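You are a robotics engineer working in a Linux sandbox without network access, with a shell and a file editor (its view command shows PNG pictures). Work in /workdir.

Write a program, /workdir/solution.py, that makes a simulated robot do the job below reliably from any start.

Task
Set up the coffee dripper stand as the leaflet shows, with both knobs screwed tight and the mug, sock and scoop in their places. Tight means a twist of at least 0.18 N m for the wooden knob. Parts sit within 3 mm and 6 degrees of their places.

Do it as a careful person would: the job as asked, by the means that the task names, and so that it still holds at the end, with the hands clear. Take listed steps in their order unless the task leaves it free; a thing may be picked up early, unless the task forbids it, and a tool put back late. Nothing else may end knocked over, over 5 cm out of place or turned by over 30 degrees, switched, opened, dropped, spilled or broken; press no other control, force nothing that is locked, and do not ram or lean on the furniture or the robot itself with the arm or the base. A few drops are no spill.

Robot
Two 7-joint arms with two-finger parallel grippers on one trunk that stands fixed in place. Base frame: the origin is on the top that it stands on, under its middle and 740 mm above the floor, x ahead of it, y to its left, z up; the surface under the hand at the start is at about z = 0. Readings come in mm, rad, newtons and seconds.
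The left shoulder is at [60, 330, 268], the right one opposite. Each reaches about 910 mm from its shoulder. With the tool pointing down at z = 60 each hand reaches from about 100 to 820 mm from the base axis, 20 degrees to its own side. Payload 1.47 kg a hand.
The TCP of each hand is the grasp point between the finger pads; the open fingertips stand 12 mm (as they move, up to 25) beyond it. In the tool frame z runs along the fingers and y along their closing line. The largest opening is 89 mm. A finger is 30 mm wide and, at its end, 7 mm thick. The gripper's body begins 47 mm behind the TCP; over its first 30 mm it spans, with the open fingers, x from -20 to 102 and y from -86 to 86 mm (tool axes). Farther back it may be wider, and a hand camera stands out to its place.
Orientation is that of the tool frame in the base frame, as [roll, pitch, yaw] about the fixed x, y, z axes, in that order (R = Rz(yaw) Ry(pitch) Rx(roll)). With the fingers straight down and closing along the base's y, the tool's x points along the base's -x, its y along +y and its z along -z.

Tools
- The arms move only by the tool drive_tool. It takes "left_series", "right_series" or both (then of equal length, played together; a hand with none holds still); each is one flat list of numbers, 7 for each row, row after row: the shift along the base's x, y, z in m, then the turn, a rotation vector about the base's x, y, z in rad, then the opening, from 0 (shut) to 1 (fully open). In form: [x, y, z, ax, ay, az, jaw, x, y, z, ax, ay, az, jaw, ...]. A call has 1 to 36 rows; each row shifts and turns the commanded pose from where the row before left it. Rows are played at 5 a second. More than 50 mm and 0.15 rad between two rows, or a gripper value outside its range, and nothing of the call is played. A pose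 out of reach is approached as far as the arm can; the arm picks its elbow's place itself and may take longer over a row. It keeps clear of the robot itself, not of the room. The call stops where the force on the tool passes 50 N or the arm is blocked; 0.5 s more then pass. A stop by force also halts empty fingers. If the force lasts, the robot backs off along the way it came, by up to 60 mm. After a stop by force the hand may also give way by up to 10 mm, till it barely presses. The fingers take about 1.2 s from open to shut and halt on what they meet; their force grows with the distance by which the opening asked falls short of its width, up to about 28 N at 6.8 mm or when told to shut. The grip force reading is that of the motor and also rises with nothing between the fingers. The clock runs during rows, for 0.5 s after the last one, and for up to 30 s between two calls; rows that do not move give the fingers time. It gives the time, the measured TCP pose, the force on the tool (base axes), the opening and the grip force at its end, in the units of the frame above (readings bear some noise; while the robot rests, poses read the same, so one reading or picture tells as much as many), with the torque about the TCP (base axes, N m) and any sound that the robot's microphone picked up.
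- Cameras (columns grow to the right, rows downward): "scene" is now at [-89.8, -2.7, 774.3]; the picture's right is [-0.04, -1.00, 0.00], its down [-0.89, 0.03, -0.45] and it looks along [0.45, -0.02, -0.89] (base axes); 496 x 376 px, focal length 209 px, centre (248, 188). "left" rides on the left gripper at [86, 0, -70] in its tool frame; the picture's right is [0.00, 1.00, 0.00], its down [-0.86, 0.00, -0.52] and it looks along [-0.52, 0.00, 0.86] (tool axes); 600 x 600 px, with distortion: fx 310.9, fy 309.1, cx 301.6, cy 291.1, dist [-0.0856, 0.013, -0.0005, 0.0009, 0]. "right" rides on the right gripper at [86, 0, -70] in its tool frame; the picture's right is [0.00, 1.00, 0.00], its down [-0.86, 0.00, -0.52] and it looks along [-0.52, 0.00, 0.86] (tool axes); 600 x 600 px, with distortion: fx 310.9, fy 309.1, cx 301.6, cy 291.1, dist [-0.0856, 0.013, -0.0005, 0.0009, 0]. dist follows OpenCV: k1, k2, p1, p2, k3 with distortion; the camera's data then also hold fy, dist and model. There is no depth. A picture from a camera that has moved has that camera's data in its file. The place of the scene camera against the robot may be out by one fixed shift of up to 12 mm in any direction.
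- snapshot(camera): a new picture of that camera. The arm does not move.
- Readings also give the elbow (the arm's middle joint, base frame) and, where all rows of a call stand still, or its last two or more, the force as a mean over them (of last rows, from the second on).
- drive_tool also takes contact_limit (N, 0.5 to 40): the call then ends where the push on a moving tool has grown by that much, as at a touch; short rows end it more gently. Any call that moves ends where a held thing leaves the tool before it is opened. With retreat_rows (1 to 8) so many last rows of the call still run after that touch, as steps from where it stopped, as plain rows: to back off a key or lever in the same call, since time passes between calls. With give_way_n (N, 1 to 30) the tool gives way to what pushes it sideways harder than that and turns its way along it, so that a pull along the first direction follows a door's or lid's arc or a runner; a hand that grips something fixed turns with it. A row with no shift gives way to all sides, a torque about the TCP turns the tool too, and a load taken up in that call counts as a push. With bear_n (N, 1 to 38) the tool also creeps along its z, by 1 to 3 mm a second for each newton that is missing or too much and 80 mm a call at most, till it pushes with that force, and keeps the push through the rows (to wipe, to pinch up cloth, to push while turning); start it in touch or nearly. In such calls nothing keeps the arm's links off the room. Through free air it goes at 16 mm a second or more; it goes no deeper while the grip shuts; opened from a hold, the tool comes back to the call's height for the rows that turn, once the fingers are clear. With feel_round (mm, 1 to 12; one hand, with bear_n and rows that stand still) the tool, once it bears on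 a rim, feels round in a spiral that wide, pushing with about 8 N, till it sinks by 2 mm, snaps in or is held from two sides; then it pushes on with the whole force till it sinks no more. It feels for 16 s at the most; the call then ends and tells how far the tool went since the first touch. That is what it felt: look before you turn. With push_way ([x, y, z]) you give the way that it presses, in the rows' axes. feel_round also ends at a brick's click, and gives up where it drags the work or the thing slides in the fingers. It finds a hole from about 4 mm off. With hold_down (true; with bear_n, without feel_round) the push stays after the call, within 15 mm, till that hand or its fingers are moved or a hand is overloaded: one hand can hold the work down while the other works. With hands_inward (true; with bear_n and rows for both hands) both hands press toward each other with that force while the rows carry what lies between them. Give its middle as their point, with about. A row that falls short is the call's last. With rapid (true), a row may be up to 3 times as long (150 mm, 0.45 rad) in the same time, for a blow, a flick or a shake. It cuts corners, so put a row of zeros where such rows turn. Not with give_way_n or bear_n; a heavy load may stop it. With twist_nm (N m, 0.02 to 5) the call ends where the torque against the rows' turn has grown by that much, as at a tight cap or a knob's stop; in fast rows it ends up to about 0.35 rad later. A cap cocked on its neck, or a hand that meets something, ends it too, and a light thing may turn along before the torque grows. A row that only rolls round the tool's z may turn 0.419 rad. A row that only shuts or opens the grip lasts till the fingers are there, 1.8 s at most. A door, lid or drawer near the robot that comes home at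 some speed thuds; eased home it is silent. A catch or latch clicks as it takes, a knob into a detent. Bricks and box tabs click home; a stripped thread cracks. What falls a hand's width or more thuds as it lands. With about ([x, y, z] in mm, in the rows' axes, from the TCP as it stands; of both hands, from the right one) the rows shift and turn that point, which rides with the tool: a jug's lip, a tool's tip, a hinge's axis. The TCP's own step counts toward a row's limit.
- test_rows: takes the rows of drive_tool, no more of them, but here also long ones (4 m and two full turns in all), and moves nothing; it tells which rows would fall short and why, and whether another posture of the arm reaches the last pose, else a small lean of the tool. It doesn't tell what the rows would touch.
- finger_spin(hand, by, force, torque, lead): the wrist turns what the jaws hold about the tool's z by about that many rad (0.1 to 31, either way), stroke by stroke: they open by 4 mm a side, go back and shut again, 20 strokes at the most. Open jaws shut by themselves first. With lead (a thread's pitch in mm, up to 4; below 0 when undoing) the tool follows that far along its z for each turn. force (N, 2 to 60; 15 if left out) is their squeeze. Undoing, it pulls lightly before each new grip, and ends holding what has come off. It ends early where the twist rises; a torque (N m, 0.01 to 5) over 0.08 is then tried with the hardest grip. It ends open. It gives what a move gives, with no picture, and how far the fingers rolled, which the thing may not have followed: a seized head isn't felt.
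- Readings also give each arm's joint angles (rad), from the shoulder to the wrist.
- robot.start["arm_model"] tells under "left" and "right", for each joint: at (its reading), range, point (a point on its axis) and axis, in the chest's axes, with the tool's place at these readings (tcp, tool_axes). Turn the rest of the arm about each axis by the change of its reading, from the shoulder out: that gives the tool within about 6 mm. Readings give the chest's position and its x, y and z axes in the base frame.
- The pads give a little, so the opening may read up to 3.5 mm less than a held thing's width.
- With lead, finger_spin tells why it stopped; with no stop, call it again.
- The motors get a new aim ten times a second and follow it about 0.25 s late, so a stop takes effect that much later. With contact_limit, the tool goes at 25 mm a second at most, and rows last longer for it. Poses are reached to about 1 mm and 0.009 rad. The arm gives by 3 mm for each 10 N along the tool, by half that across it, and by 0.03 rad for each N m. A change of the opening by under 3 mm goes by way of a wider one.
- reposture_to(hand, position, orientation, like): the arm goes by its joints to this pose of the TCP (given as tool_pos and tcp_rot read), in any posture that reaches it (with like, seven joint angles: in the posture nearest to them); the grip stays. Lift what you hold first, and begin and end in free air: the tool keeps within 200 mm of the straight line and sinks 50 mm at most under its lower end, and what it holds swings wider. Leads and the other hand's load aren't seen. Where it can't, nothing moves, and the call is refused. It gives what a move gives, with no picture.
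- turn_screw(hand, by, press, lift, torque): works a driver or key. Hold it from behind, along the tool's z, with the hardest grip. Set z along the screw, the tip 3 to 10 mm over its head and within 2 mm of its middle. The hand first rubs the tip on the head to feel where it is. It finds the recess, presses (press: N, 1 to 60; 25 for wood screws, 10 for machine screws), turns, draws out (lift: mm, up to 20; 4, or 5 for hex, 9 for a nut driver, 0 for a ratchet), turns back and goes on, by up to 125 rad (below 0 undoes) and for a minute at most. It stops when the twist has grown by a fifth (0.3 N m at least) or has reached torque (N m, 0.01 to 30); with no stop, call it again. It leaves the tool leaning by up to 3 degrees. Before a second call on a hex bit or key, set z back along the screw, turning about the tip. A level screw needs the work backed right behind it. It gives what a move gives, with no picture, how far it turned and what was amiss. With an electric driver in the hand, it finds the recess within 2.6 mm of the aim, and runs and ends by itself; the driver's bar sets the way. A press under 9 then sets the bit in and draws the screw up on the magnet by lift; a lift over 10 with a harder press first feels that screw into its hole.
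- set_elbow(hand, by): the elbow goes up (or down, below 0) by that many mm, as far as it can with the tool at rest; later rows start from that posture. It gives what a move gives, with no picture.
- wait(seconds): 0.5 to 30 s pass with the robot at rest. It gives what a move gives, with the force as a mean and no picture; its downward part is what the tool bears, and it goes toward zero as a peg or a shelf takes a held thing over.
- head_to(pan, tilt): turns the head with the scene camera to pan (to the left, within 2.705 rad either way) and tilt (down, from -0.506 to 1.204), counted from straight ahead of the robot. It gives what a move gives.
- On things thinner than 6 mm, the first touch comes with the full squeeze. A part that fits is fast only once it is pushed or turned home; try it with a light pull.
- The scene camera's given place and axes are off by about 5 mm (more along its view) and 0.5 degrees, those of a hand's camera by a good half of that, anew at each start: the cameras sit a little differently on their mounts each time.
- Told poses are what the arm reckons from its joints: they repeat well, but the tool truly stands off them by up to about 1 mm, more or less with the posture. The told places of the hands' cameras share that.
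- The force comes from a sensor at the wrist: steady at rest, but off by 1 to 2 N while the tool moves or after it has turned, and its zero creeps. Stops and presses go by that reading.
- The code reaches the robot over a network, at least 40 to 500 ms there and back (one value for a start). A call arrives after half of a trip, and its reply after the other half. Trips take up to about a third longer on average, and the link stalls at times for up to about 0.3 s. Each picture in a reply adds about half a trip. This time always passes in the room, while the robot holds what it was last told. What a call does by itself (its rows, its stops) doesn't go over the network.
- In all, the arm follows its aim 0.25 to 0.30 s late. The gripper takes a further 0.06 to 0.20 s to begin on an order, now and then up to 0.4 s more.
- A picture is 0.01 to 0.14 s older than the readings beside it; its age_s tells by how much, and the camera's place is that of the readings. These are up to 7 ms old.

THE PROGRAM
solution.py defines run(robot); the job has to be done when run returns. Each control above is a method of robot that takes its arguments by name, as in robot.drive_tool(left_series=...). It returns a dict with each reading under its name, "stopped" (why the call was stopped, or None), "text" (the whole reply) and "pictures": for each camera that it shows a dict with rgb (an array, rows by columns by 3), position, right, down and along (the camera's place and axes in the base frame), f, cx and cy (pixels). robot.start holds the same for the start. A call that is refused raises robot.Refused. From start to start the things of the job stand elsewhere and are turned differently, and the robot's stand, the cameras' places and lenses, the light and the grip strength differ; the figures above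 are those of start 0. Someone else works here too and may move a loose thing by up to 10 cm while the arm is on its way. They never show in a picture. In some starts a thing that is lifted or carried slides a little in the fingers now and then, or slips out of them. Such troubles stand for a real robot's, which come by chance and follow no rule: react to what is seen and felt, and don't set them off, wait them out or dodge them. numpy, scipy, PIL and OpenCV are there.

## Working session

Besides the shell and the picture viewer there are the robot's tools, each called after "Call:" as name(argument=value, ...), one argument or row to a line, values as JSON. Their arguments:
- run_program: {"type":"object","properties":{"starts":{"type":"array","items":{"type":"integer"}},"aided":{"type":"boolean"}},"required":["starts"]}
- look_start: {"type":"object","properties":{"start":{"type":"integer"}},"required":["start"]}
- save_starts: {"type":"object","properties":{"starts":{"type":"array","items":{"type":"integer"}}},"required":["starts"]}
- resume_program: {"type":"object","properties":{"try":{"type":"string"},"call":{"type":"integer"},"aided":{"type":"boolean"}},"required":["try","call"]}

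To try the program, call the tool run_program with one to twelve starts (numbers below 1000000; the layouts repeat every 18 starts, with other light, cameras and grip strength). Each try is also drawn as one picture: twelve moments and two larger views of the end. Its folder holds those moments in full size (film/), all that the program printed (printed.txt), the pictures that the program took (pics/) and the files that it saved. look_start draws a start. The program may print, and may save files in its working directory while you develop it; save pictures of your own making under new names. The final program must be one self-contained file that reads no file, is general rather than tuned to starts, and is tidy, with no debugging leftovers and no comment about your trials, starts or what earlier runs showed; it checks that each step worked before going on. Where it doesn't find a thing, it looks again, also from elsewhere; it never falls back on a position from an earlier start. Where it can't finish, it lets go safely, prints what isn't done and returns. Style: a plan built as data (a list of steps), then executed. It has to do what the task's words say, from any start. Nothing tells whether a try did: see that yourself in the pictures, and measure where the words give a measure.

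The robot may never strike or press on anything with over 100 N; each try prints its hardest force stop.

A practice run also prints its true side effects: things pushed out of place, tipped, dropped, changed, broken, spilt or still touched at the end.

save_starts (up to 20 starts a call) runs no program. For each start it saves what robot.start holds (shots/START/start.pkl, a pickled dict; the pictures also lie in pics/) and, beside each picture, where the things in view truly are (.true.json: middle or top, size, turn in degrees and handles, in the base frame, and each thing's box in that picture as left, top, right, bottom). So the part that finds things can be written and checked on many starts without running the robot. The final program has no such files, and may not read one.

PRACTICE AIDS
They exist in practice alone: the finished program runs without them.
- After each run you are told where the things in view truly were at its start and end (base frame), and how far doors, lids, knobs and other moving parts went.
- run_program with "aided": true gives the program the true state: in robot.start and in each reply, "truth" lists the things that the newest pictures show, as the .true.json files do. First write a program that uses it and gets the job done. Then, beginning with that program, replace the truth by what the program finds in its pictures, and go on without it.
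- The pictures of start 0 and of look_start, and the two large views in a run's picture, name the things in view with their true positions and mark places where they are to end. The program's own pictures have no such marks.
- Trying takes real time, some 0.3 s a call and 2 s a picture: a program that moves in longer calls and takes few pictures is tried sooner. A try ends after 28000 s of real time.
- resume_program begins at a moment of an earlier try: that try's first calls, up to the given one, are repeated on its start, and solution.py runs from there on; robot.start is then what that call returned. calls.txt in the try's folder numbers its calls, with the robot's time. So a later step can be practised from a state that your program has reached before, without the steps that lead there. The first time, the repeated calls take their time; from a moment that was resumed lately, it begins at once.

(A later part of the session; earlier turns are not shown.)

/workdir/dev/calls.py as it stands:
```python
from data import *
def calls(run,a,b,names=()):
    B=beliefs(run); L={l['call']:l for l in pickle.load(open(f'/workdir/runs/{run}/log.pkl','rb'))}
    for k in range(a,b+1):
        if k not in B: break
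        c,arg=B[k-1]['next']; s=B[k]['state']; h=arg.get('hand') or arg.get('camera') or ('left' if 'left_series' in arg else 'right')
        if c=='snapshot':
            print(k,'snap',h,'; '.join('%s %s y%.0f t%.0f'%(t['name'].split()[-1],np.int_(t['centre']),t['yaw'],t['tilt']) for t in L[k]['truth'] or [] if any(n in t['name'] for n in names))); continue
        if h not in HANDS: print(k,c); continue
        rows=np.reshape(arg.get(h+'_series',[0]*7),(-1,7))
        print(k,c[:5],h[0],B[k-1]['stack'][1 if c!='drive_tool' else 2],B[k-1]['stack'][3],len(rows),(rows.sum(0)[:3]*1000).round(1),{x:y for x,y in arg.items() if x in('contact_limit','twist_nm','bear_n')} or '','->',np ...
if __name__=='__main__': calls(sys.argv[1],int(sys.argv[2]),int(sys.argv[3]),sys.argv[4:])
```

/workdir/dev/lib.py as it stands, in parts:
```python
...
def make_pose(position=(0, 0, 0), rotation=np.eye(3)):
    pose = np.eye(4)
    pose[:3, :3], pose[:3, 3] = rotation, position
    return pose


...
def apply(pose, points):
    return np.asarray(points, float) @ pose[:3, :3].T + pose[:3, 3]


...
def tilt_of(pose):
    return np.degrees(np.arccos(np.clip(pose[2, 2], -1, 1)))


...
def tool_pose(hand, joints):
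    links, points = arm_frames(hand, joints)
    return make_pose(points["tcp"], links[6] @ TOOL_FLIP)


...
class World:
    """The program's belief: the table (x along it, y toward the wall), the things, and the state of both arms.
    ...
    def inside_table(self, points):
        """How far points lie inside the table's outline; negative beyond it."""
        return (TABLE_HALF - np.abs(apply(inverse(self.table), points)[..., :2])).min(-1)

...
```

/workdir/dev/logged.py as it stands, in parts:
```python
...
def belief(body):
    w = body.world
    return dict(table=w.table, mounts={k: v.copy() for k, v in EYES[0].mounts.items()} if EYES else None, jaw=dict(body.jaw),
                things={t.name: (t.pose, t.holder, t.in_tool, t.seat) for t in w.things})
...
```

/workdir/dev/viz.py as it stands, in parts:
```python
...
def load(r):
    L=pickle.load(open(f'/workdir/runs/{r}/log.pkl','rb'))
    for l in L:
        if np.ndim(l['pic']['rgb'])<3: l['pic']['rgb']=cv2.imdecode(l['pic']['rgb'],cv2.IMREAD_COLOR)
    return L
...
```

View /workdir/runs/023_start140/film.png

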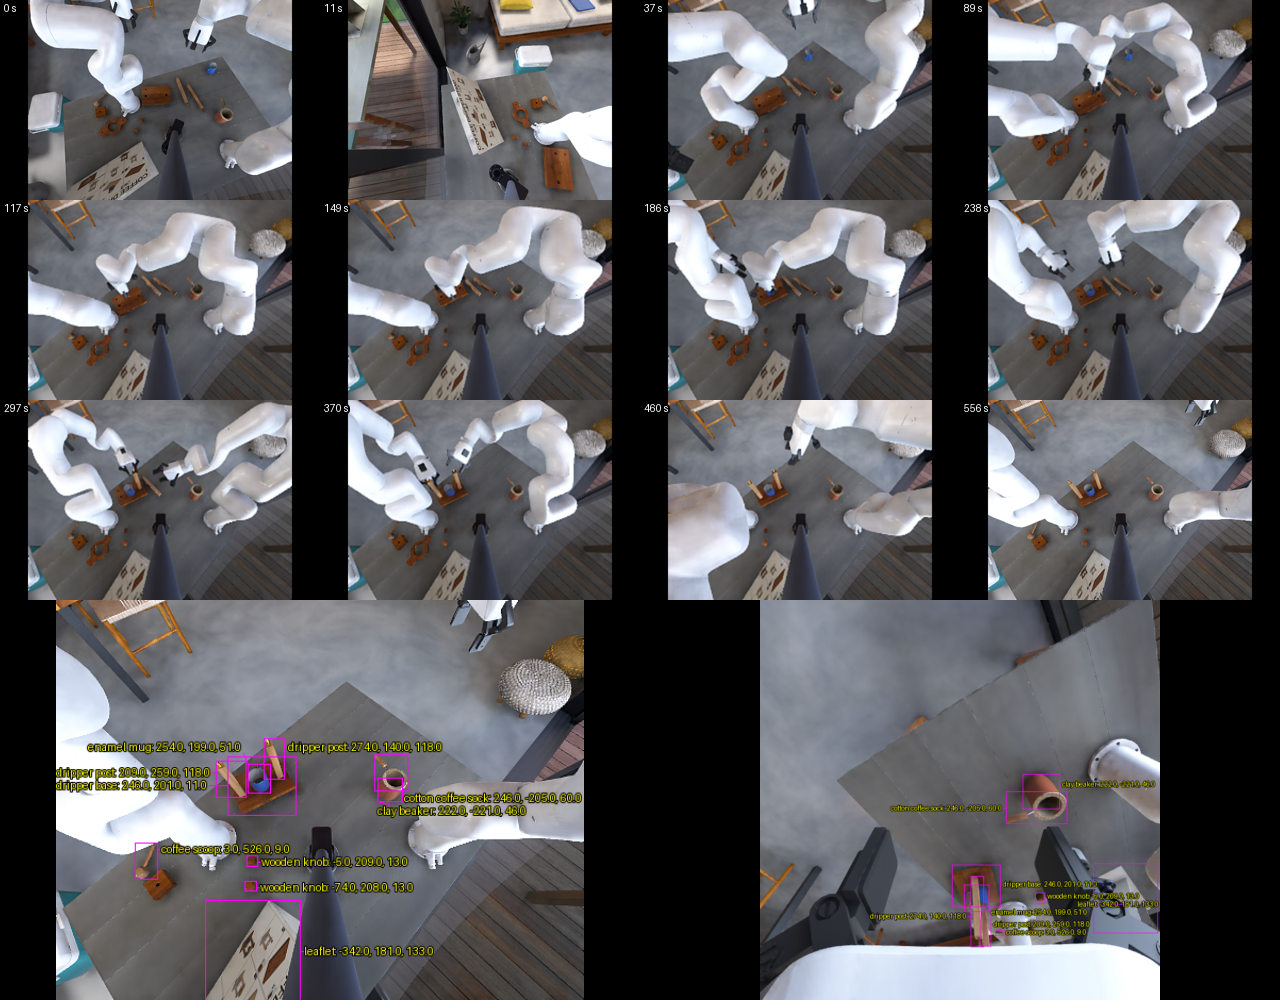

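```bash
cd /workdir/dev; python3 calls.py 023_start140 221 226 top; grep -h -B4 "slipped\|stopped on its" ../runs/023_start148/trace.txt | cut -c1-150; python3 - <<'E'
from data import *
# every loaded hop: how far inside the table the load gets at worst, and how high
for f in sorted(glob.glob('/workdir/runs/023_*/belief.pkl')+glob.glob('/workdir/runs/018_*/belief.pkl')):
    B=pickle.load(open(f,'rb')); out={}
    for k in sorted(B):
        b=B[k]; c,arg=b['next']
        if c!='reposture_to' or k+1 not in B: continue
        h=arg['hand']; held=[(n,t) for n,t in b['things'].items() if t[1]==h]
        if not held: continue
        w=World(); w.table=b['table']; n,t=held[0]
        P=np.array([apply(tool_pose(h,q)@t[2],w[n].shape.centre) for q in np.linspace(b['state'][h+'_joint angles'],B[k+1]['state'][h+'_joint angles'],20)])
        o=out.setdefault(n,[999,0]); o[0]=min(o[0],w.inside_table(P).min()); o[1]=max(o[1],P[:,2].max())
    print(f[14:26],'; '.join('%s %.0f z%.0f'%(n,*o) for n,o in out.items()))
E
```

```text
221 drive l grip new 2 [0. 0. 0.]  -> [-134.4  321.3   30.1] o 18.9 F [-0.4 -0.1  0.3] 
222 drive l new pick 11 [  0.   0. 100.]  -> [-134.8  322.2  129.5] o 13.9 F [ 0.1  0.2 -1.1] 
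223 repos l <genexpr> travel 1 [0 0 0]  -> [100.4 553.7 207.5] o 13.9 F [-0.6  1.6 -0.4] 
224 repos l <genexpr> travel 1 [0 0 0]  -> [272.4 215.6 282.3] o 0.0 F [-1.1  1.6  0.1] STOP
225 repos l <genexpr> travel 1 [0 0 0]  -> [275.5 212.8 220.1] o 0.0 F [-0.6  0.9  0.4] 
226 snap left top [ 353  388 -733] y-8 t180
 129  230   leg post B ('right', True, np.float64(4.5)) cpu 0
 132  234    still post B True [1. 0.] belief [285.2 -27.   10. ] 71/90 true [285.0, -27.0, 10.0] 33/90
 135  237    still post B True [0.3 0. ] belief [285.3 -26.6  10. ] 71/90 true [285.0, -27.0, 10.0] 33/90
 136  239    grip right 20.0 20
 138  242   TROUBLE the post B slipped out of the fingers
--
 509  906   leg scoop ('left', True, np.float64(11.1)) cpu 7
 514  920    still scoop True [1.5 0. ] belief [607.5 187.7   9.1] 25/86 true [608.0, 186.0, 9.0] 25/86
 519  926    still scoop True [0.4 0.1] belief [607.5 188.1   9. ] 25/86 true [608.0, 186.0, 9.0] 25/86
 520  928    grip left 33.9 34
 523  935   TROUBLE the scoop slipped out of the fingers
 523  935 == scoop into its hole
 524  937   TROUBLE the left arm was stopped on its way
018_start126 mug 23 z266; post A 256 z180; post B 227 z234; top 304 z316; knob A 30 z267; knob B 299 z323; sock 154 z363; scoop -315 z696
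018_start127 mug 166 z88; post B 215 z313; post A 145 z442; top 280 z276; knob A 252 z392; knob B 88 z274; sock 197 z358; scoop 94 z731
018_start128 mug 90 z163; post A 234 z313; post B 218 z185; top 259 z259; knob B 67 z273; knob A 129 z293; sock 264 z295; scoop 58 z300
018_start129 mug 53 z94; post B 134 z306; post A 193 z250; top 186 z408; knob A 132 z334; knob B 119 z348; sock 150 z371; scoop -176 z428
018_start130 mug 78 z89; post A 152 z313; post B 194 z172; top 239 z409; knob A 94 z259; knob B 31 z258; sock 225 z100
018_start131 mug 200 z83; post A 198 z164; post B 230 z292; top 125 z261; knob A 177 z259; knob B 75 z348; sock 198 z295; scoop 91 z135
018_start132 mug 120 z128; post B 203 z312; post A 156 z234; top 186 z330; knob A 269 z273; knob B 103 z258; sock 223 z401; scoop 126 z107
018_start133 mug 153 z88; post A 238 z233; post B 232 z314; top 247 z274; knob A 259 z288; knob B 130 z269; sock 196 z302; scoop 232 z126
018_start134 mug 150 z90; post A 160 z171; post B 115 z278; top 202 z267; knob A 129 z275; knob B 154 z258; sock 186 z316; scoop 184 z122
018_start135 mug 58 z146; post A 175 z313; post B 236 z181; top 195 z329; knob A 80 z269
018_start136 mug 64 z102; post A 196 z166; post B 110 z393; top 169 z261; knob A 116 z313; knob B 33 z259; sock 67 z529; scoop -213 z301
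018_start137 mug 99 z100; post B 119 z252; post A 88 z234; top 125 z275; knob A 41 z358; knob B 31 z259; sock -34 z385; scoop 13 z481
023_start138 mug 77 z113; post B 217 z174; post A 280 z163; top 147 z278; knob A 46 z283; knob B 147 z280; sock 260 z295; scoop 108 z124
023_start139 mug 130 z127; post A 151 z309; post B 38 z196; top 151 z329; knob A 43 z263; knob B 62 z261; sock 165 z318; scoop -239 z405
023_start140 mug 86 z88; post A 145 z245; post B -330 z225; top -50 z260
023_start141 mug 35 z83; post A 254 z250; post B -79 z393; top 260 z268; knob A 63 z303; knob B -153 z259; sock 114 z295; scoop 60 z113
023_start142 mug 36 z123; post B 273 z179; post A 232 z249; top 238 z318; knob A 160 z440; knob B 95 z258; sock 211 z290; scoop 169 z106
023_start143 mug 55 z77; post A 216 z163; post B 126 z342; top 149 z328; knob A 118 z260; knob B 57 z266; sock -80 z425; scoop 133 z223
023_start144 mug 141 z161; post A 248 z162; post B 202 z311; top 302 z358; knob A 24 z258; knob B 290 z259; sock 183 z459; scoop 111 z291
023_start148 mug 85 z88; post A 158 z313; post B 198 z162; top 251 z333; knob A 101 z258; knob B 38 z258; sock 189 z306; scoop 106 z294
```

```bash
cd /workdir/dev; python3 - <<'E'
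from data import *
import collections
R=collections.defaultdict(list)
for f in sorted(glob.glob('/workdir/runs/023_*/belief.pkl')+glob.glob('/workdir/runs/018_*/belief.pkl')):
    B=pickle.load(open(f,'rb'))
    for k in sorted(B):
        b=B[k]; c,arg=b['next']
        if c=='drive_tool' and 'pick' in b['stack'][:5] and 'glide' in b['stack'][:3] and k+1 in B:
            h='left' if 'left_series' in arg else 'right'; held=[(n,t) for n,t in b['things'].items() if t[1]==h]
            if not held: continue
            n,t=held[0]; os_=[b['state'][h+'_opening']]; j=k+1
            while j in B and B[j]['things'][n][1]==h and 'lower' not in B[j]['stack']: os_.append(B[j]['state'][h+'_opening']); j+=1
            os_.append(B[min(j,max(B))]['state'][h+'_opening'])
            T=make_pose(b['state'][h+'_tool_pos'],Rotation.from_euler('xyz',b['state'][h+'_tcp_rot']).as_matrix())
            R[n.split()[0]].append('%s:%d g%.0f lean%.0f %.1f>%.1f>%.1f'%(f[23:26],k,b['state'][h+'_gripper_force'],180-tilt_of(T),os_[0],os_[1],min(os_[1:-1] or os_)))
for n in R: print(n,' | '.join(R[n]),'\n')
E
```

```text
mug 126:86 g27 lean20 55.3>55.3>55.3 | 126:101 g27 lean0 56.8>56.8>56.8 | 127:73 g22 lean0 56.7>56.7>56.7 | 128:107 g27 lean20 57.0>57.0>57.0 | 129:46 g21 lean0 56.7>56.7>56.7 | 130:45 g26 lean0 56.8>56.8>56.8 | 131:60 g26 lean0 56.8>56.8>56.8 | 132:50 g28 lean0 56.8>56.8>56.8 | 132:85 g27 lean0 56.8>56.8>56.8 | 133:61 g27 lean0 56.7>56.7>56.7 | 134:49 g27 lean20 56.8>56.8>56.8 | 135:46 g27 lean0 57.0>57.0>57.0 | 135:79 g28 lean2 57.0>57.0>57.0 | 136:130 g27 lean20 56.0>56.0>55.0 | 137:46 g28 lean0 57.0>57.0>57.0 | 138:68 g27 lean0 56.7>56.7>56.7 | 139:55 g27 lean20 55.2>55.2>55.2 | 140:76 g27 lean0 56.8>56.8>56.4 | 141:54 g24 lean0 56.9>56.9>56.9 | 142:47 g27 lean20 56.7>56.7>56.7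 | 143:64 g27 lean0 56.9>56.9>56.9 | 144:72 g23 lean45 56.8>56.8>56.8 | 148:49 g21 lean1 56.8>56.8>56.8 

post 126:168 g28 lean0 20.1>20.1>20.1 | 126:207 g28 lean15 20.1>20.1>20.1 | 127:114 g23 lean20 20.1>20.1>20.1 | 127:129 g23 lean0 20.1>20.1>20.1 | 127:201 g23 lean0 20.1>20.1>20.1 | 128:148 g28 lean1 20.0>20.0>20.0 | 128:189 g28 lean0 20.0>20.0>20.0 | 129:85 g21 lean15 20.0>20.0>20.0 | 129:122 g21 lean0 20.0>20.0>20.0 | 130:85 g27 lean0 20.1>20.1>20.1 | 130:113 g27 lean0 20.1>20.1>20.1 | 131:103 g27 lean15 20.0>20.0>20.0 | 131:137 g27 lean15 20.0>20.0>20.0 | 132:118 g28 lean0 20.0>20.0>20.0 | 132:156 g28 lean15 20.0>20.0>20.0 | 133:100 g28 lean0 20.1>20.1>20.1 | 133:142 g28 lean0 20.1>20.1>20.1 | 134:95 g28 lean0 20.0>20.0>20.0 | 134:134 g28 lean15 20.0>20.0>20.0 | 135:113 g28 lean0 20.0>20.0>20.0 | 135:128 g29 lean15 20.0>20.0>20.0 | 135:165 g28 lean20 20.0>20.0>20.0 | 135:181 g28 lean15 20.0>20.0>20.0 | 136:170 g28 lean0 19.8>19.8>19.8 | 136:202 g28 lean0 19.8>19.8>19.8 | 137:91 g28 lean0 20.0>20.0>20.0 | 137:146 g28 lean0 20.0>20.0>20.0 | 137:261 g28 lean15 20.0>20.0>20.0 | 138:107 g28 lean0 20.0>20.0>20.0 | 138:141 g28 lean0 20.0>20.0>20.0 | 139:96 g28 lean0 19.9>19.9>19.9 | 139:148 g28 lean0 19.9>19.9>19.9 | 140:128 g28 lean0 20.1>20.1>20.1 | 140:169 g28 lean15 20.1>20.1>20.1 | 141:101 g24 lean0 20.0>20.0>20.0 | 141:138 g24 lean0 20.0>20.0>20.0 | 142:83 g28 lean0 20.0>20.0>20.0 | 142:115 g28 lean15 20.0>20.0>20.0 | 142:313 g28 lean15 20.0>20.0>20.0 | 143:101 g27 lean0 19.9>19.9>19.9 | 143:137 g28 lean0 19.9>19.9>19.9 | 144:117 g22 lean0 20.0>20.0>20.0 | 144:226 g23 lean0 20.0>20.0>20.0 | 148:87 g21 lean0 20.0>20.0>20.0 | 148:136 g22 lean0 20.0>20.0>20.0 | 148:151 g20 lean15 20.0>20.0>20.0 

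top 126:246 g28 lean15 18.9>18.9>18.9 | 127:299 g23 lean0 18.3>18.3>18.3 | 128:227 g28 lean0 18.5>18.5>18.5 | 129:165 g21 lean0 18.4>18.4>18.4 | 130:160 g27 lean0 18.4>18.4>18.4 | 131:177 g27 lean15 18.4>18.4>18.4 | 132:251 g28 lean0 18.3>18.3>18.3 | 133:186 g28 lean0 18.3>18.3>18.3 | 134:171 g28 lean0 18.5>18.5>18.5 | 135:269 g28 lean0 18.5>18.5>18.5 | 136:235 g28 lean0 18.2>18.2>18.2 | 137:306 g28 lean0 18.5>18.5>18.5 | 138:175 g28 lean15 18.7>18.7>18.7 | 139:216 g28 lean0 18.5>18.5>18.5 | 140:221 g27 lean15 18.9>13.9>13.9 | 141:242 g24 lean0 18.4>18.4>18.4 | 142:345 g28 lean0 18.4>18.4>18.4 | 143:170 g28 lean0 18.4>18.4>18.4 | 144:268 g23 lean15 18.8>18.8>18.8 | 148:203 g21 lean0 18.4>18.4>18.4 

knob 126:282 g28 lean0 26.9>26.9>26.9 | 126:383 g28 lean0 28.1>28.1>27.5 | 127:334 g23 lean0 27.6>27.6>27.6 | 127:435 g23 lean0 27.6>27.6>27.6 | 128:278 g27 lean0 27.4>27.4>27.4 | 128:377 g28 lean0 27.8>27.8>27.8 | 129:202 g21 lean0 27.5>27.5>27.5 | 129:296 g21 lean0 27.5>27.5>27.5 | 130:193 g28 lean0 27.5>27.5>27.5 | 130:309 g27 lean0 27.5>27.5>27.5 | 131:219 g27 lean0 27.6>27.6>27.6 | 131:326 g27 lean0 27.6>27.6>27.6 | 132:294 g28 lean0 28.1>28.1>28.1 | 132:394 g28 lean0 27.3>27.3>27.3 | 133:225 g28 lean0 26.7>26.7>26.7 | 133:341 g28 lean0 27.6>27.6>27.6 | 134:210 g28 lean0 27.5>27.5>27.5 | 134:311 g28 lean0 27.5>27.5>27.5 | 135:310 g28 lean0 27.8>27.8>27.8 | 136:274 g28 lean0 26.9>26.9>26.9 | 136:369 g28 lean45 27.5>27.5>27.5 | 137:347 g28 lean0 27.4>27.4>27.4 | 137:452 g28 lean0 27.8>27.8>27.8 | 138:209 g27 lean0 27.6>27.6>27.6 | 138:302 g28 lean0 27.6>27.6>27.6 | 139:256 g27 lean0 28.0>28.0>28.0 | 139:358 g28 lean18 27.2>27.2>27.2 | 141:283 g24 lean0 27.5>27.5>27.5 | 141:403 g24 lean45 28.1>28.1>28.1 | 142:401 g29 lean0 27.5>27.5>27.5 | 142:508 g28 lean0 28.1>28.1>28.1 |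 143:211 g28 lean0 27.6>27.6>27.6 | 143:310 g28 lean0 28.1>28.1>28.1 | 144:305 g23 lean0 26.8>26.8>26.8 | 144:417 g23 lean0 28.0>28.0>28.0 | 148:237 g21 lean0 27.5>27.5>27.5 | 148:341 g21 lean0 27.5>27.5>27.5 

sock 126:517 g28 lean20 13.6>13.6>13.6 | 126:535 g28 lean30 13.9>13.9>13.6 | 127:548 g23 lean20 13.5>13.5>13.5 | 128:492 g28 lean20 13.7>13.7>13.7 | 129:416 g22 lean24 14.0>14.0>14.0 | 129:447 g20 lean30 13.5>13.5>13.5 | 130:410 g27 lean17 13.9>9.2>9.2 | 131:440 g27 lean1 14.0>14.0>14.0 | 132:510 g28 lean18 13.6>13.6>13.6 | 133:447 g28 lean1 14.1>14.1>14.1 | 134:415 g28 lean0 14.0>14.0>13.5 | 136:469 g28 lean30 13.4>13.4>13.4 | 137:550 g28 lean18 13.7>13.7>13.7 | 138:408 g28 lean1 14.0>14.0>14.0 | 139:463 g28 lean1 13.7>13.7>13.7 | 141:533 g24 lean22 13.7>13.7>13.1 | 142:616 g28 lean20 13.5>13.5>13.5 | 143:420 g27 lean20 42.8>42.4>42.4 | 143:441 g28 lean27 13.7>13.7>13.7 | 144:589 g23 lean42 14.0>13.6>13.6 | 148:480 g21 lean18 14.1>14.1>13.6 

scoop 126:577 g28 lean17 34.0>34.0>32.8 | 127:589 g23 lean20 33.9>33.9>33.9 | 127:675 g23 lean34 33.9>33.9>33.9 | 128:569 g28 lean19 34.0>34.0>33.7 | 129:493 g21 lean4 34.0>34.0>34.0 | 129:653 g21 lean72 9.7>9.7>9.7 | 131:479 g27 lean3 34.0>34.0>34.0 | 132:564 g28 lean17 9.9>9.9>9.9 | 133:486 g28 lean5 33.9>33.9>33.9 | 134:447 g28 lean4 34.0>34.0>34.0 | 136:543 g28 lean4 33.9>33.9>33.6 | 137:604 g28 lean34 34.0>34.0>34.0 | 137:693 g28 lean47 34.0>34.0>34.0 | 138:443 g28 lean16 34.1>34.1>34.1 | 139:498 g28 lean5 33.9>33.9>33.6 | 141:580 g24 lean38 34.0>34.0>34.0 | 141:597 g24 lean3 34.0>34.0>34.0 | 142:658 g28 lean2 34.0>34.0>34.0 | 143:482 g28 lean3 34.0>34.0>34.0 | 144:640 g23 lean4 34.0>34.0>34.0 | 148:520 g21 lean31 33.9>33.9>33.9 | 148:537 g21 lean17 33.9>33.9>33.9 
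```

```bash
cd /workdir/dev; python3 calls.py 023_start148 519 538 scoop | cut -c1-170; python3 calls.py 023_start148 135 141 post | cut -c1-170; sed -n '/== scoop/,$p' ../runs/023_start139/trace.txt | cut -c1-150 | head -90
```

```text
519 snap left scoop [608 186   9] y25 t86; block [679 283  13] y45 t0
520 drive l grip new 2 [0. 0. 0.]  -> [627.2 146.7  34.1] o 33.9 F [ 0.1 -0.3  0.2] 
521 drive l new pick 3 [ 0.  0. 25.]  -> [627.7 146.9  59.1] o 33.9 F [ 0.  -0.1 -0.3] 
522 repos r <genexpr> travel 1 [0 0 0]  -> [ 323.5 -330.1  458.9] o 40.0 F [ 0.3 -0.5  0.7] 
523 repos l <genexpr> travel 1 [0 0 0]  -> [359.4 -68.9 256.9] o 0.0 F [ 0.1 -0.4 -0.4] STOP
524 repos l <genexpr> travel 1 [0 0 0]  -> [359.3 -69.4 258.4] o 0.0 F [-0.2 -0.4 -0.5] STOP
525 repos l <genexpr> travel 1 [0 0 0]  -> [365.  -68.9 255.6] o 0.0 F [ 0.  -0.4 -0.3] 
526 repos l <genexpr> travel 1 [0 0 0]  -> [358.3 -57.2 169.8] o 0.0 F [-0.2 -0.4  0. ] 
527 snap left scoop [366 -40   9] y92 t86
528 repos l <genexpr> travel 1 [0 0 0]  -> [422.8  -1.2 160.3] o 0.0 F [-0.1 -0.2 -0.2] 
529 snap left scoop [366 -40   9] y92 t86; block [679 283  13] y45 t0
530 repos l <genexpr> travel 1 [0 0 0]  -> [420.6 197.8 384. ] o 0.0 F [ 0.  -1.1 -0.4] 
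531 repos r <genexpr> travel 1 [0 0 0]  -> [423.9 -40.3  83. ] o 40.0 F [ 0.2 -0.2  0.4] 
532 drive r fingers_round __enter__ 2 [0. 0. 0.]  -> [423.9 -40.4  83. ] o 52.0 F [ 0.4 -0.2  0.4] 
533 snap right scoop [366 -40   9] y92 t86; block [679 283  13] y45 t0
534 drive r new fingers_round 1 [ -4.4   3.4 -14.5]  -> [419.2 -36.6  69.1] o 52.0 F [ 0.4 -0.4  0.6] 
535 drive r new fingers_round 3 [-11.8  -0.8 -38.7] {'contact_limit': 4.0} -> [407.1 -37.5  29.9] o 52.0 F [-0.2  0.1 -0.2] 
536 snap right scoop [366 -40   9] y92 t86; block [679 283  13] y45 t0
537 drive r grip new 2 [0. 0. 0.]  -> [407.2 -37.3  30.2] o 33.9 F [0.1 0.2 0.1] 
538 drive r new pick 3 [ 0.  0. 25.]  -> [407.4 -37.7  55.3] o 33.9 F [-0.1  0.2 -0.2] 
135 snap right post [285 -27  10] y33 t90; post [391 203 118] y142 t0
136 drive r grip new 2 [0. 0. 0.]  -> [283.6 -26.   26.4] o 20.0 F [0. 0. 0.] 
137 drive r new pick 3 [ 0.  0. 25.]  -> [283.4 -25.8  51.8] o 20.0 F [ 0.1  0.  -0.7] 
138 repos r <genexpr> travel 1 [0 0 0]  -> [280.1 -33.1  78.8] o 0.0 F [ 0.3  0.1 -0.4] STOP
139 repos r <genexpr> travel 1 [0 0 0]  -> [295.3 -61.9 164.2] o 0.0 F [ 0.1  0.3 -0.1] 
140 snap right post [285 -30  10] y32 t90; post [391 203 118] y142 t0
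141 repos r <genexpr> travel 1 [0 0 0]  -> [233.4 -43.6 160.4] o 0.0 F [ 0.1 -0.6 -0.1] 
 485  882 == scoop into its hole
 488  889    loose scoop 1 1.00/132 belief [416.7 285.2   8.5] -135/85 true [416.0, 283.0, 9.0] -135/86
 488  889   leg scoop ('right', True, np.float64(10.7)) cpu 7
 493  907    still scoop True [2.6 0. ] belief [414.3 284.4   9.1] -135/86 true [416.0, 283.0, 9.0] -135/86
 497  912    still scoop True [1.5 0.1] belief [414.8 284.    7.6] -135/86 true [416.0, 283.0, 9.0] -135/86
 498  914    grip right 33.9 34
 509  932    on stand scoop 3 0.72/282 [   4.9   42.3    2.3 -119.3] belief [368.2 -11.4 103.6] -165/2 true [374.0, -12.0, 104.0] -166/9
 516  944     touch True [ 0.3  0.7 15.4]
 520  948     touch True [ 0.4  0.1 15.2]
 524  954     touch True [-1.7  0.2 14.2]
 527  958     touch True [-0.6  1.2 14.1]
 530  961     touch True [-0.6 -0.8 13.7]
 537  970     touch True [ 1.1  1.4 13.5]
 541  975     touch True [ 0.4 -0.7 13.4]
 544  979     touch True [-1.5  1.5 14.1]
 547  982     touch True [-1.5 -0.9 13.9]
 548  983    lower False [-0.5 -1.4 20.7]
 549  984   TROUBLE the scoop did not go in
 549  984 == scoop into its hole
 549  984   leg scoop ('right', True, np.float64(11.6)) cpu 7
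 554  999    EDGE right
 555 1002    edged False [ 33. 118.]
 561 1010    on stand scoop 3 0.50/248 [   2.2   42.7    0.5 -165.1] belief [365.  -14.6 104.1] 149/1 true [370.0, -26.0, 105.0] 149/14
 561 1010    on stand scoop 3 0.66/254 [  22.7   43.5   10.9 -162.9] belief [364.1 -25.6 103.9] 151/11 true [370.0, -26.0, 105.0] 149/14
 561 1010   TROUBLE the scoop has shifted in the fingers
 561 1010 == scoop into its hole
 561 1010   leg scoop ('right', True, np.float64(10.3)) cpu 3
 564 1028    EDGE right
 565 1032    edged False [35. 63.]
 566 1032    EDGE right
 567 1035    edged False [56. 83.]
 575 1047    on stand scoop 3 0.76/298 [   7.3   46.5    4.6 -134.9] belief [367.1 -10.8 107.7] 179/5 true [372.0, -11.0, 108.0] 176/9
 580 1056     touch True [ 0.1 -0.1 16.1]
 585 1061     touch True [ 1.3 -0.2 15.9]
 592 1070     touch True [-0.8 -0.4 15.9]
 596 1074     touch True [ 0.2  0.7 15.8]
 601 1080     touch True [ 0.9 -1.3 16. ]
 605 1084     touch True [ 1.5  0.7 15.9]
 608 1088     touch True [ 1.5 -1.4 15.7]
 615 1096     touch True [-0.9  1.8 15.7]
 622 1105     touch True [-0.9 -0.6 15.7]
 623 1105    lower False [-0.8 -1.7 19.6]
 624 1107   TROUBLE the scoop did not go in
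 624 1107 == scoop into its hole
 624 1107   leg scoop ('right', True, np.float64(12.0)) cpu 7
 627 1118    EDGE right
 628 1122    edged False [29. 47.]
 635 1132    on stand scoop 3 0.91/261 [  10.5   43.1    6.2 -164.6] belief [366.5 -17.6 104.2] 149/6 true [366.0, -18.0, 104.0] 147/6
 635 1132   TROUBLE the scoop has shifted in the fingers
 635 1132 == scoop into its hole
 635 1132   leg scoop ('right', True, np.float64(10.5)) cpu 7
 647 1163    on stand scoop 3 0.97/289 [   3.4   42.9    5.6 -107.5] belief [366.4 -13.3 104.1] -154/6 true [365.0, -14.0, 105.0] -155/6
 647 1163   TROUBLE the scoop has shifted in the fingers
 647 1163 == scoop into its hole
 647 1163   leg scoop ('right', True, np.float64(12.0)) cpu 7
 657 1187    on stand scoop 3 0.91/157 [   3.9   45.7    0.9 -165.9] belief [367.6  -8.8 107.1] 148/1 true [366.0, -11.0, 108.0] 147/1
 660 1195     touch True [ 0.5  0.2 -1.2]
 662 1195    on stand scoop 2 0.95/86 [   1.7   -0.3    2.2 -166. ] belief [369.5 -10.4  61.2] 148/2 true [368.0, -13.0, 62.0] 148/0
 662 1195    lower True [ 0.5  0.2 -1.2]
 670 1211    on stand scoop 2 0.93/138 [   0.4    0.1    0.5 -165.9] belief [368.5 -11.   61.5] 148/0 true [368.0, -14.0, 62.0] 148/0
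 670 1211   checked scoop False [   0.     0.     0.  -165.9]
 670 1211 == scoop into its hole
 670 1211    adjust scoop [  0.  165.9]
 675 1224    still scoop True [2.4 0.3] belief [370.  -10.2  61.5] 148/0 true [368.0, -14.0, 62.0] 148/0
 686 1247    on stand scoop 2 0.97/156 [  0.7   0.    4.8 -67.9] belief [371.7  -8.8  61.3] -114/5 true [371.0, -11.0, 62.0] -114/5
 686 1247   checked scoop False [  0.7   0.    4.8 -67.9]
 686 1247 == scoop into its hole
 686 1247    adjust scoop [ 0.7 68.1]
 692 1264    still scoop True [3.8 0.2] belief [375.5  -9.   61.3] -114/5 true [371.0, -11.0, 62.0] -114/5
 705 1288    on stand scoop 2 0.89/142 [ 0.5 -0.4  0.6 -0.6] belief [368.3 -10.9  61.1] -46/1 true [368.0, -14.0, 62.0] -46/0
 705 1288   checked scoop True [ 0.   0.   0.  -0.6]
 705 1288 == review
 713 1304    on stand mug 3 0.71/203 [ 2.5 -0.   0.  -0.8] belief [346.6  68.6  50.9] -166/0 true [345.0, 66.0, 51.0] -164/0
 713 1304   checked mug True [ 0.   0.   0.  -0.8]
 713 1304    on stand post A 3 0.87/190 [  1.7   0.6   1.4 -90.6] belief [307.8 120.8 118.5] -137/1 true [308.0, 118.0, 118.0] 132/0
 713 1304   checked post A True [  0.   -0.    0.  -90.6]
 713 1304    on stand post B 3 0.98/241 [ 0.6  0.   0.6 88.9] belief [402.6  23.1 118. ] 43/1 true [402.0, 21.0, 118.0] -49/0
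 713 1304   checked post B True [ 0.   0.   0.  88.9]
 713 1304    on stand top 3 0.89/254 [  1.4   0.4   0.7 179.8] belief [355.9  71.5 214.3] 134/1 true [355.0, 70.0, 214.0] 134/0
 713 1304   checked top True [  0.    0.    0.  179.8]
 713 1304    on stand knob A 3 0.71/80 [  3.   -1.5   1.2 -59.9] belief [309.1 120.9 231.8] -106/1 true [308.0, 118.0, 233.0] -18/0
 713 1304   checked knob A True [  0.    0.    0.  -59.9]
 713 1304    on stand knob B 3 0.77/64 [ 0.6 -1.4  2.1 27.7] belief [401.6  22.5 232. ] -18/2 true [402.0, 21.0, 234.0] -64/0
 713 1304   checked knob B True [ 0.   0.   0.  27.7]
 713 1304    on stand sock 3 0.84/272 [ 0.8 -0.2  0.7  0.5] belief [334.1  51.3 189.1] -45/1 true [334.0, 50.0, 189.0] -45/0
 713 1304   checked sock True [ 0.  -0.   0.   0.5]
 713 1304    on stand scoop 3 0.89/134 [ 0.2 -1.1  0.6  0.5] belief [367.6 -10.8  60.4] -46/0 true [368.0, -14.0, 62.0] -46/0
 713 1304   checked scoop True [0.  0.  0.  0.5]
 715 1328 VERDICT mug [ 1 -1  0] t0 y1; post A [1 0 0] t0; post B [0 0 0] t0; top [0 1 0] t0; knob A [1 0 0] t0; knob B [0 0 0] t0; sock [0 1 0] t0 y1
```

```bash
cd /workdir; ls; ls src dev runs; wc -l src/*; cat build.py
```

```text
build.py
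dev
k0.py
lay.py
mont.py
pics
runs
shots
solution.py
src
start0
dev:
__pycache__
calls.py
data.py
diag.py
ed.py
ex.py
feas.py
hit.py
hops.py
kin.py
leaf.py
leaf2.py
lib.py
logged.py
lows.py
lows2.py
mock.py
ovl.py
plan_view.py
probe1.py
probe2.py
probe3.py
probe4.py
r_base.py
r_full.py
r_probe.py
r_refuse.py
r_screw.py
r_survey.py
replay.py
short.py
t.py
t2.py
tables.pkl
truth.pkl
viz.py

runs:
002_start0
003_start0
004_start0
005_start18
006_start18
007_start11
008_start11
009_start36
009_start37
009_start38
009_start39
009_start40
009_start41
009_start42
009_start43
009_start44
009_start45
009_start46
009_start47
010_start48
010_start49
010_start50
010_start51
010_start52
010_start53
010_start68
010_start69
011_start0
011_start15
011_start5
012_start6
012_start8
013_start6
014_start6
015_start5
015_start7
016_start5
016_start7
017_start112
017_start114
017_start118
017_start121
018_start126
018_start127
018_start128
018_start129
018_start130
018_start131
018_start132
018_start133
018_start134
018_start135
018_start136
018_start137
019_start0
020_start0
021_start0
022_start135
023_start138
023_start139
023_start140
023_start141
023_start142
023_start143
023_start144
023_start148

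src:
10_geometry.py
20_arm.py
30_parts.py
40_world.py
50_body.py
60_views.py
62_search.py
64_fit.py
66_eyes.py
70_planner.py
80_work.py
   228 src/10_geometry.py
   175 src/20_arm.py
   230 src/30_parts.py
   282 src/40_world.py
   221 src/50_body.py
   133 src/60_views.py
   164 src/62_search.py
   184 src/64_fit.py
   266 src/66_eyes.py
   198 src/70_planner.py
   504 src/80_work.py
  2585 total
import glob,sys
s=''.join(open(f).read() for f in sorted(glob.glob('/workdir/src/*.py')))
open('/workdir/dev/lib.py','w').write(s)
if len(sys.argv)>1 and sys.argv[1]=='final': open('/workdir/solution.py','w').write(s)
elif len(sys.argv)>1 and sys.argv[1]!='lib': open('/workdir/solution.py','w').write(s+'\n\n'+''.join(open(f'/workdir/dev/{a}.py').read() for a in sys.argv[1:]))
```

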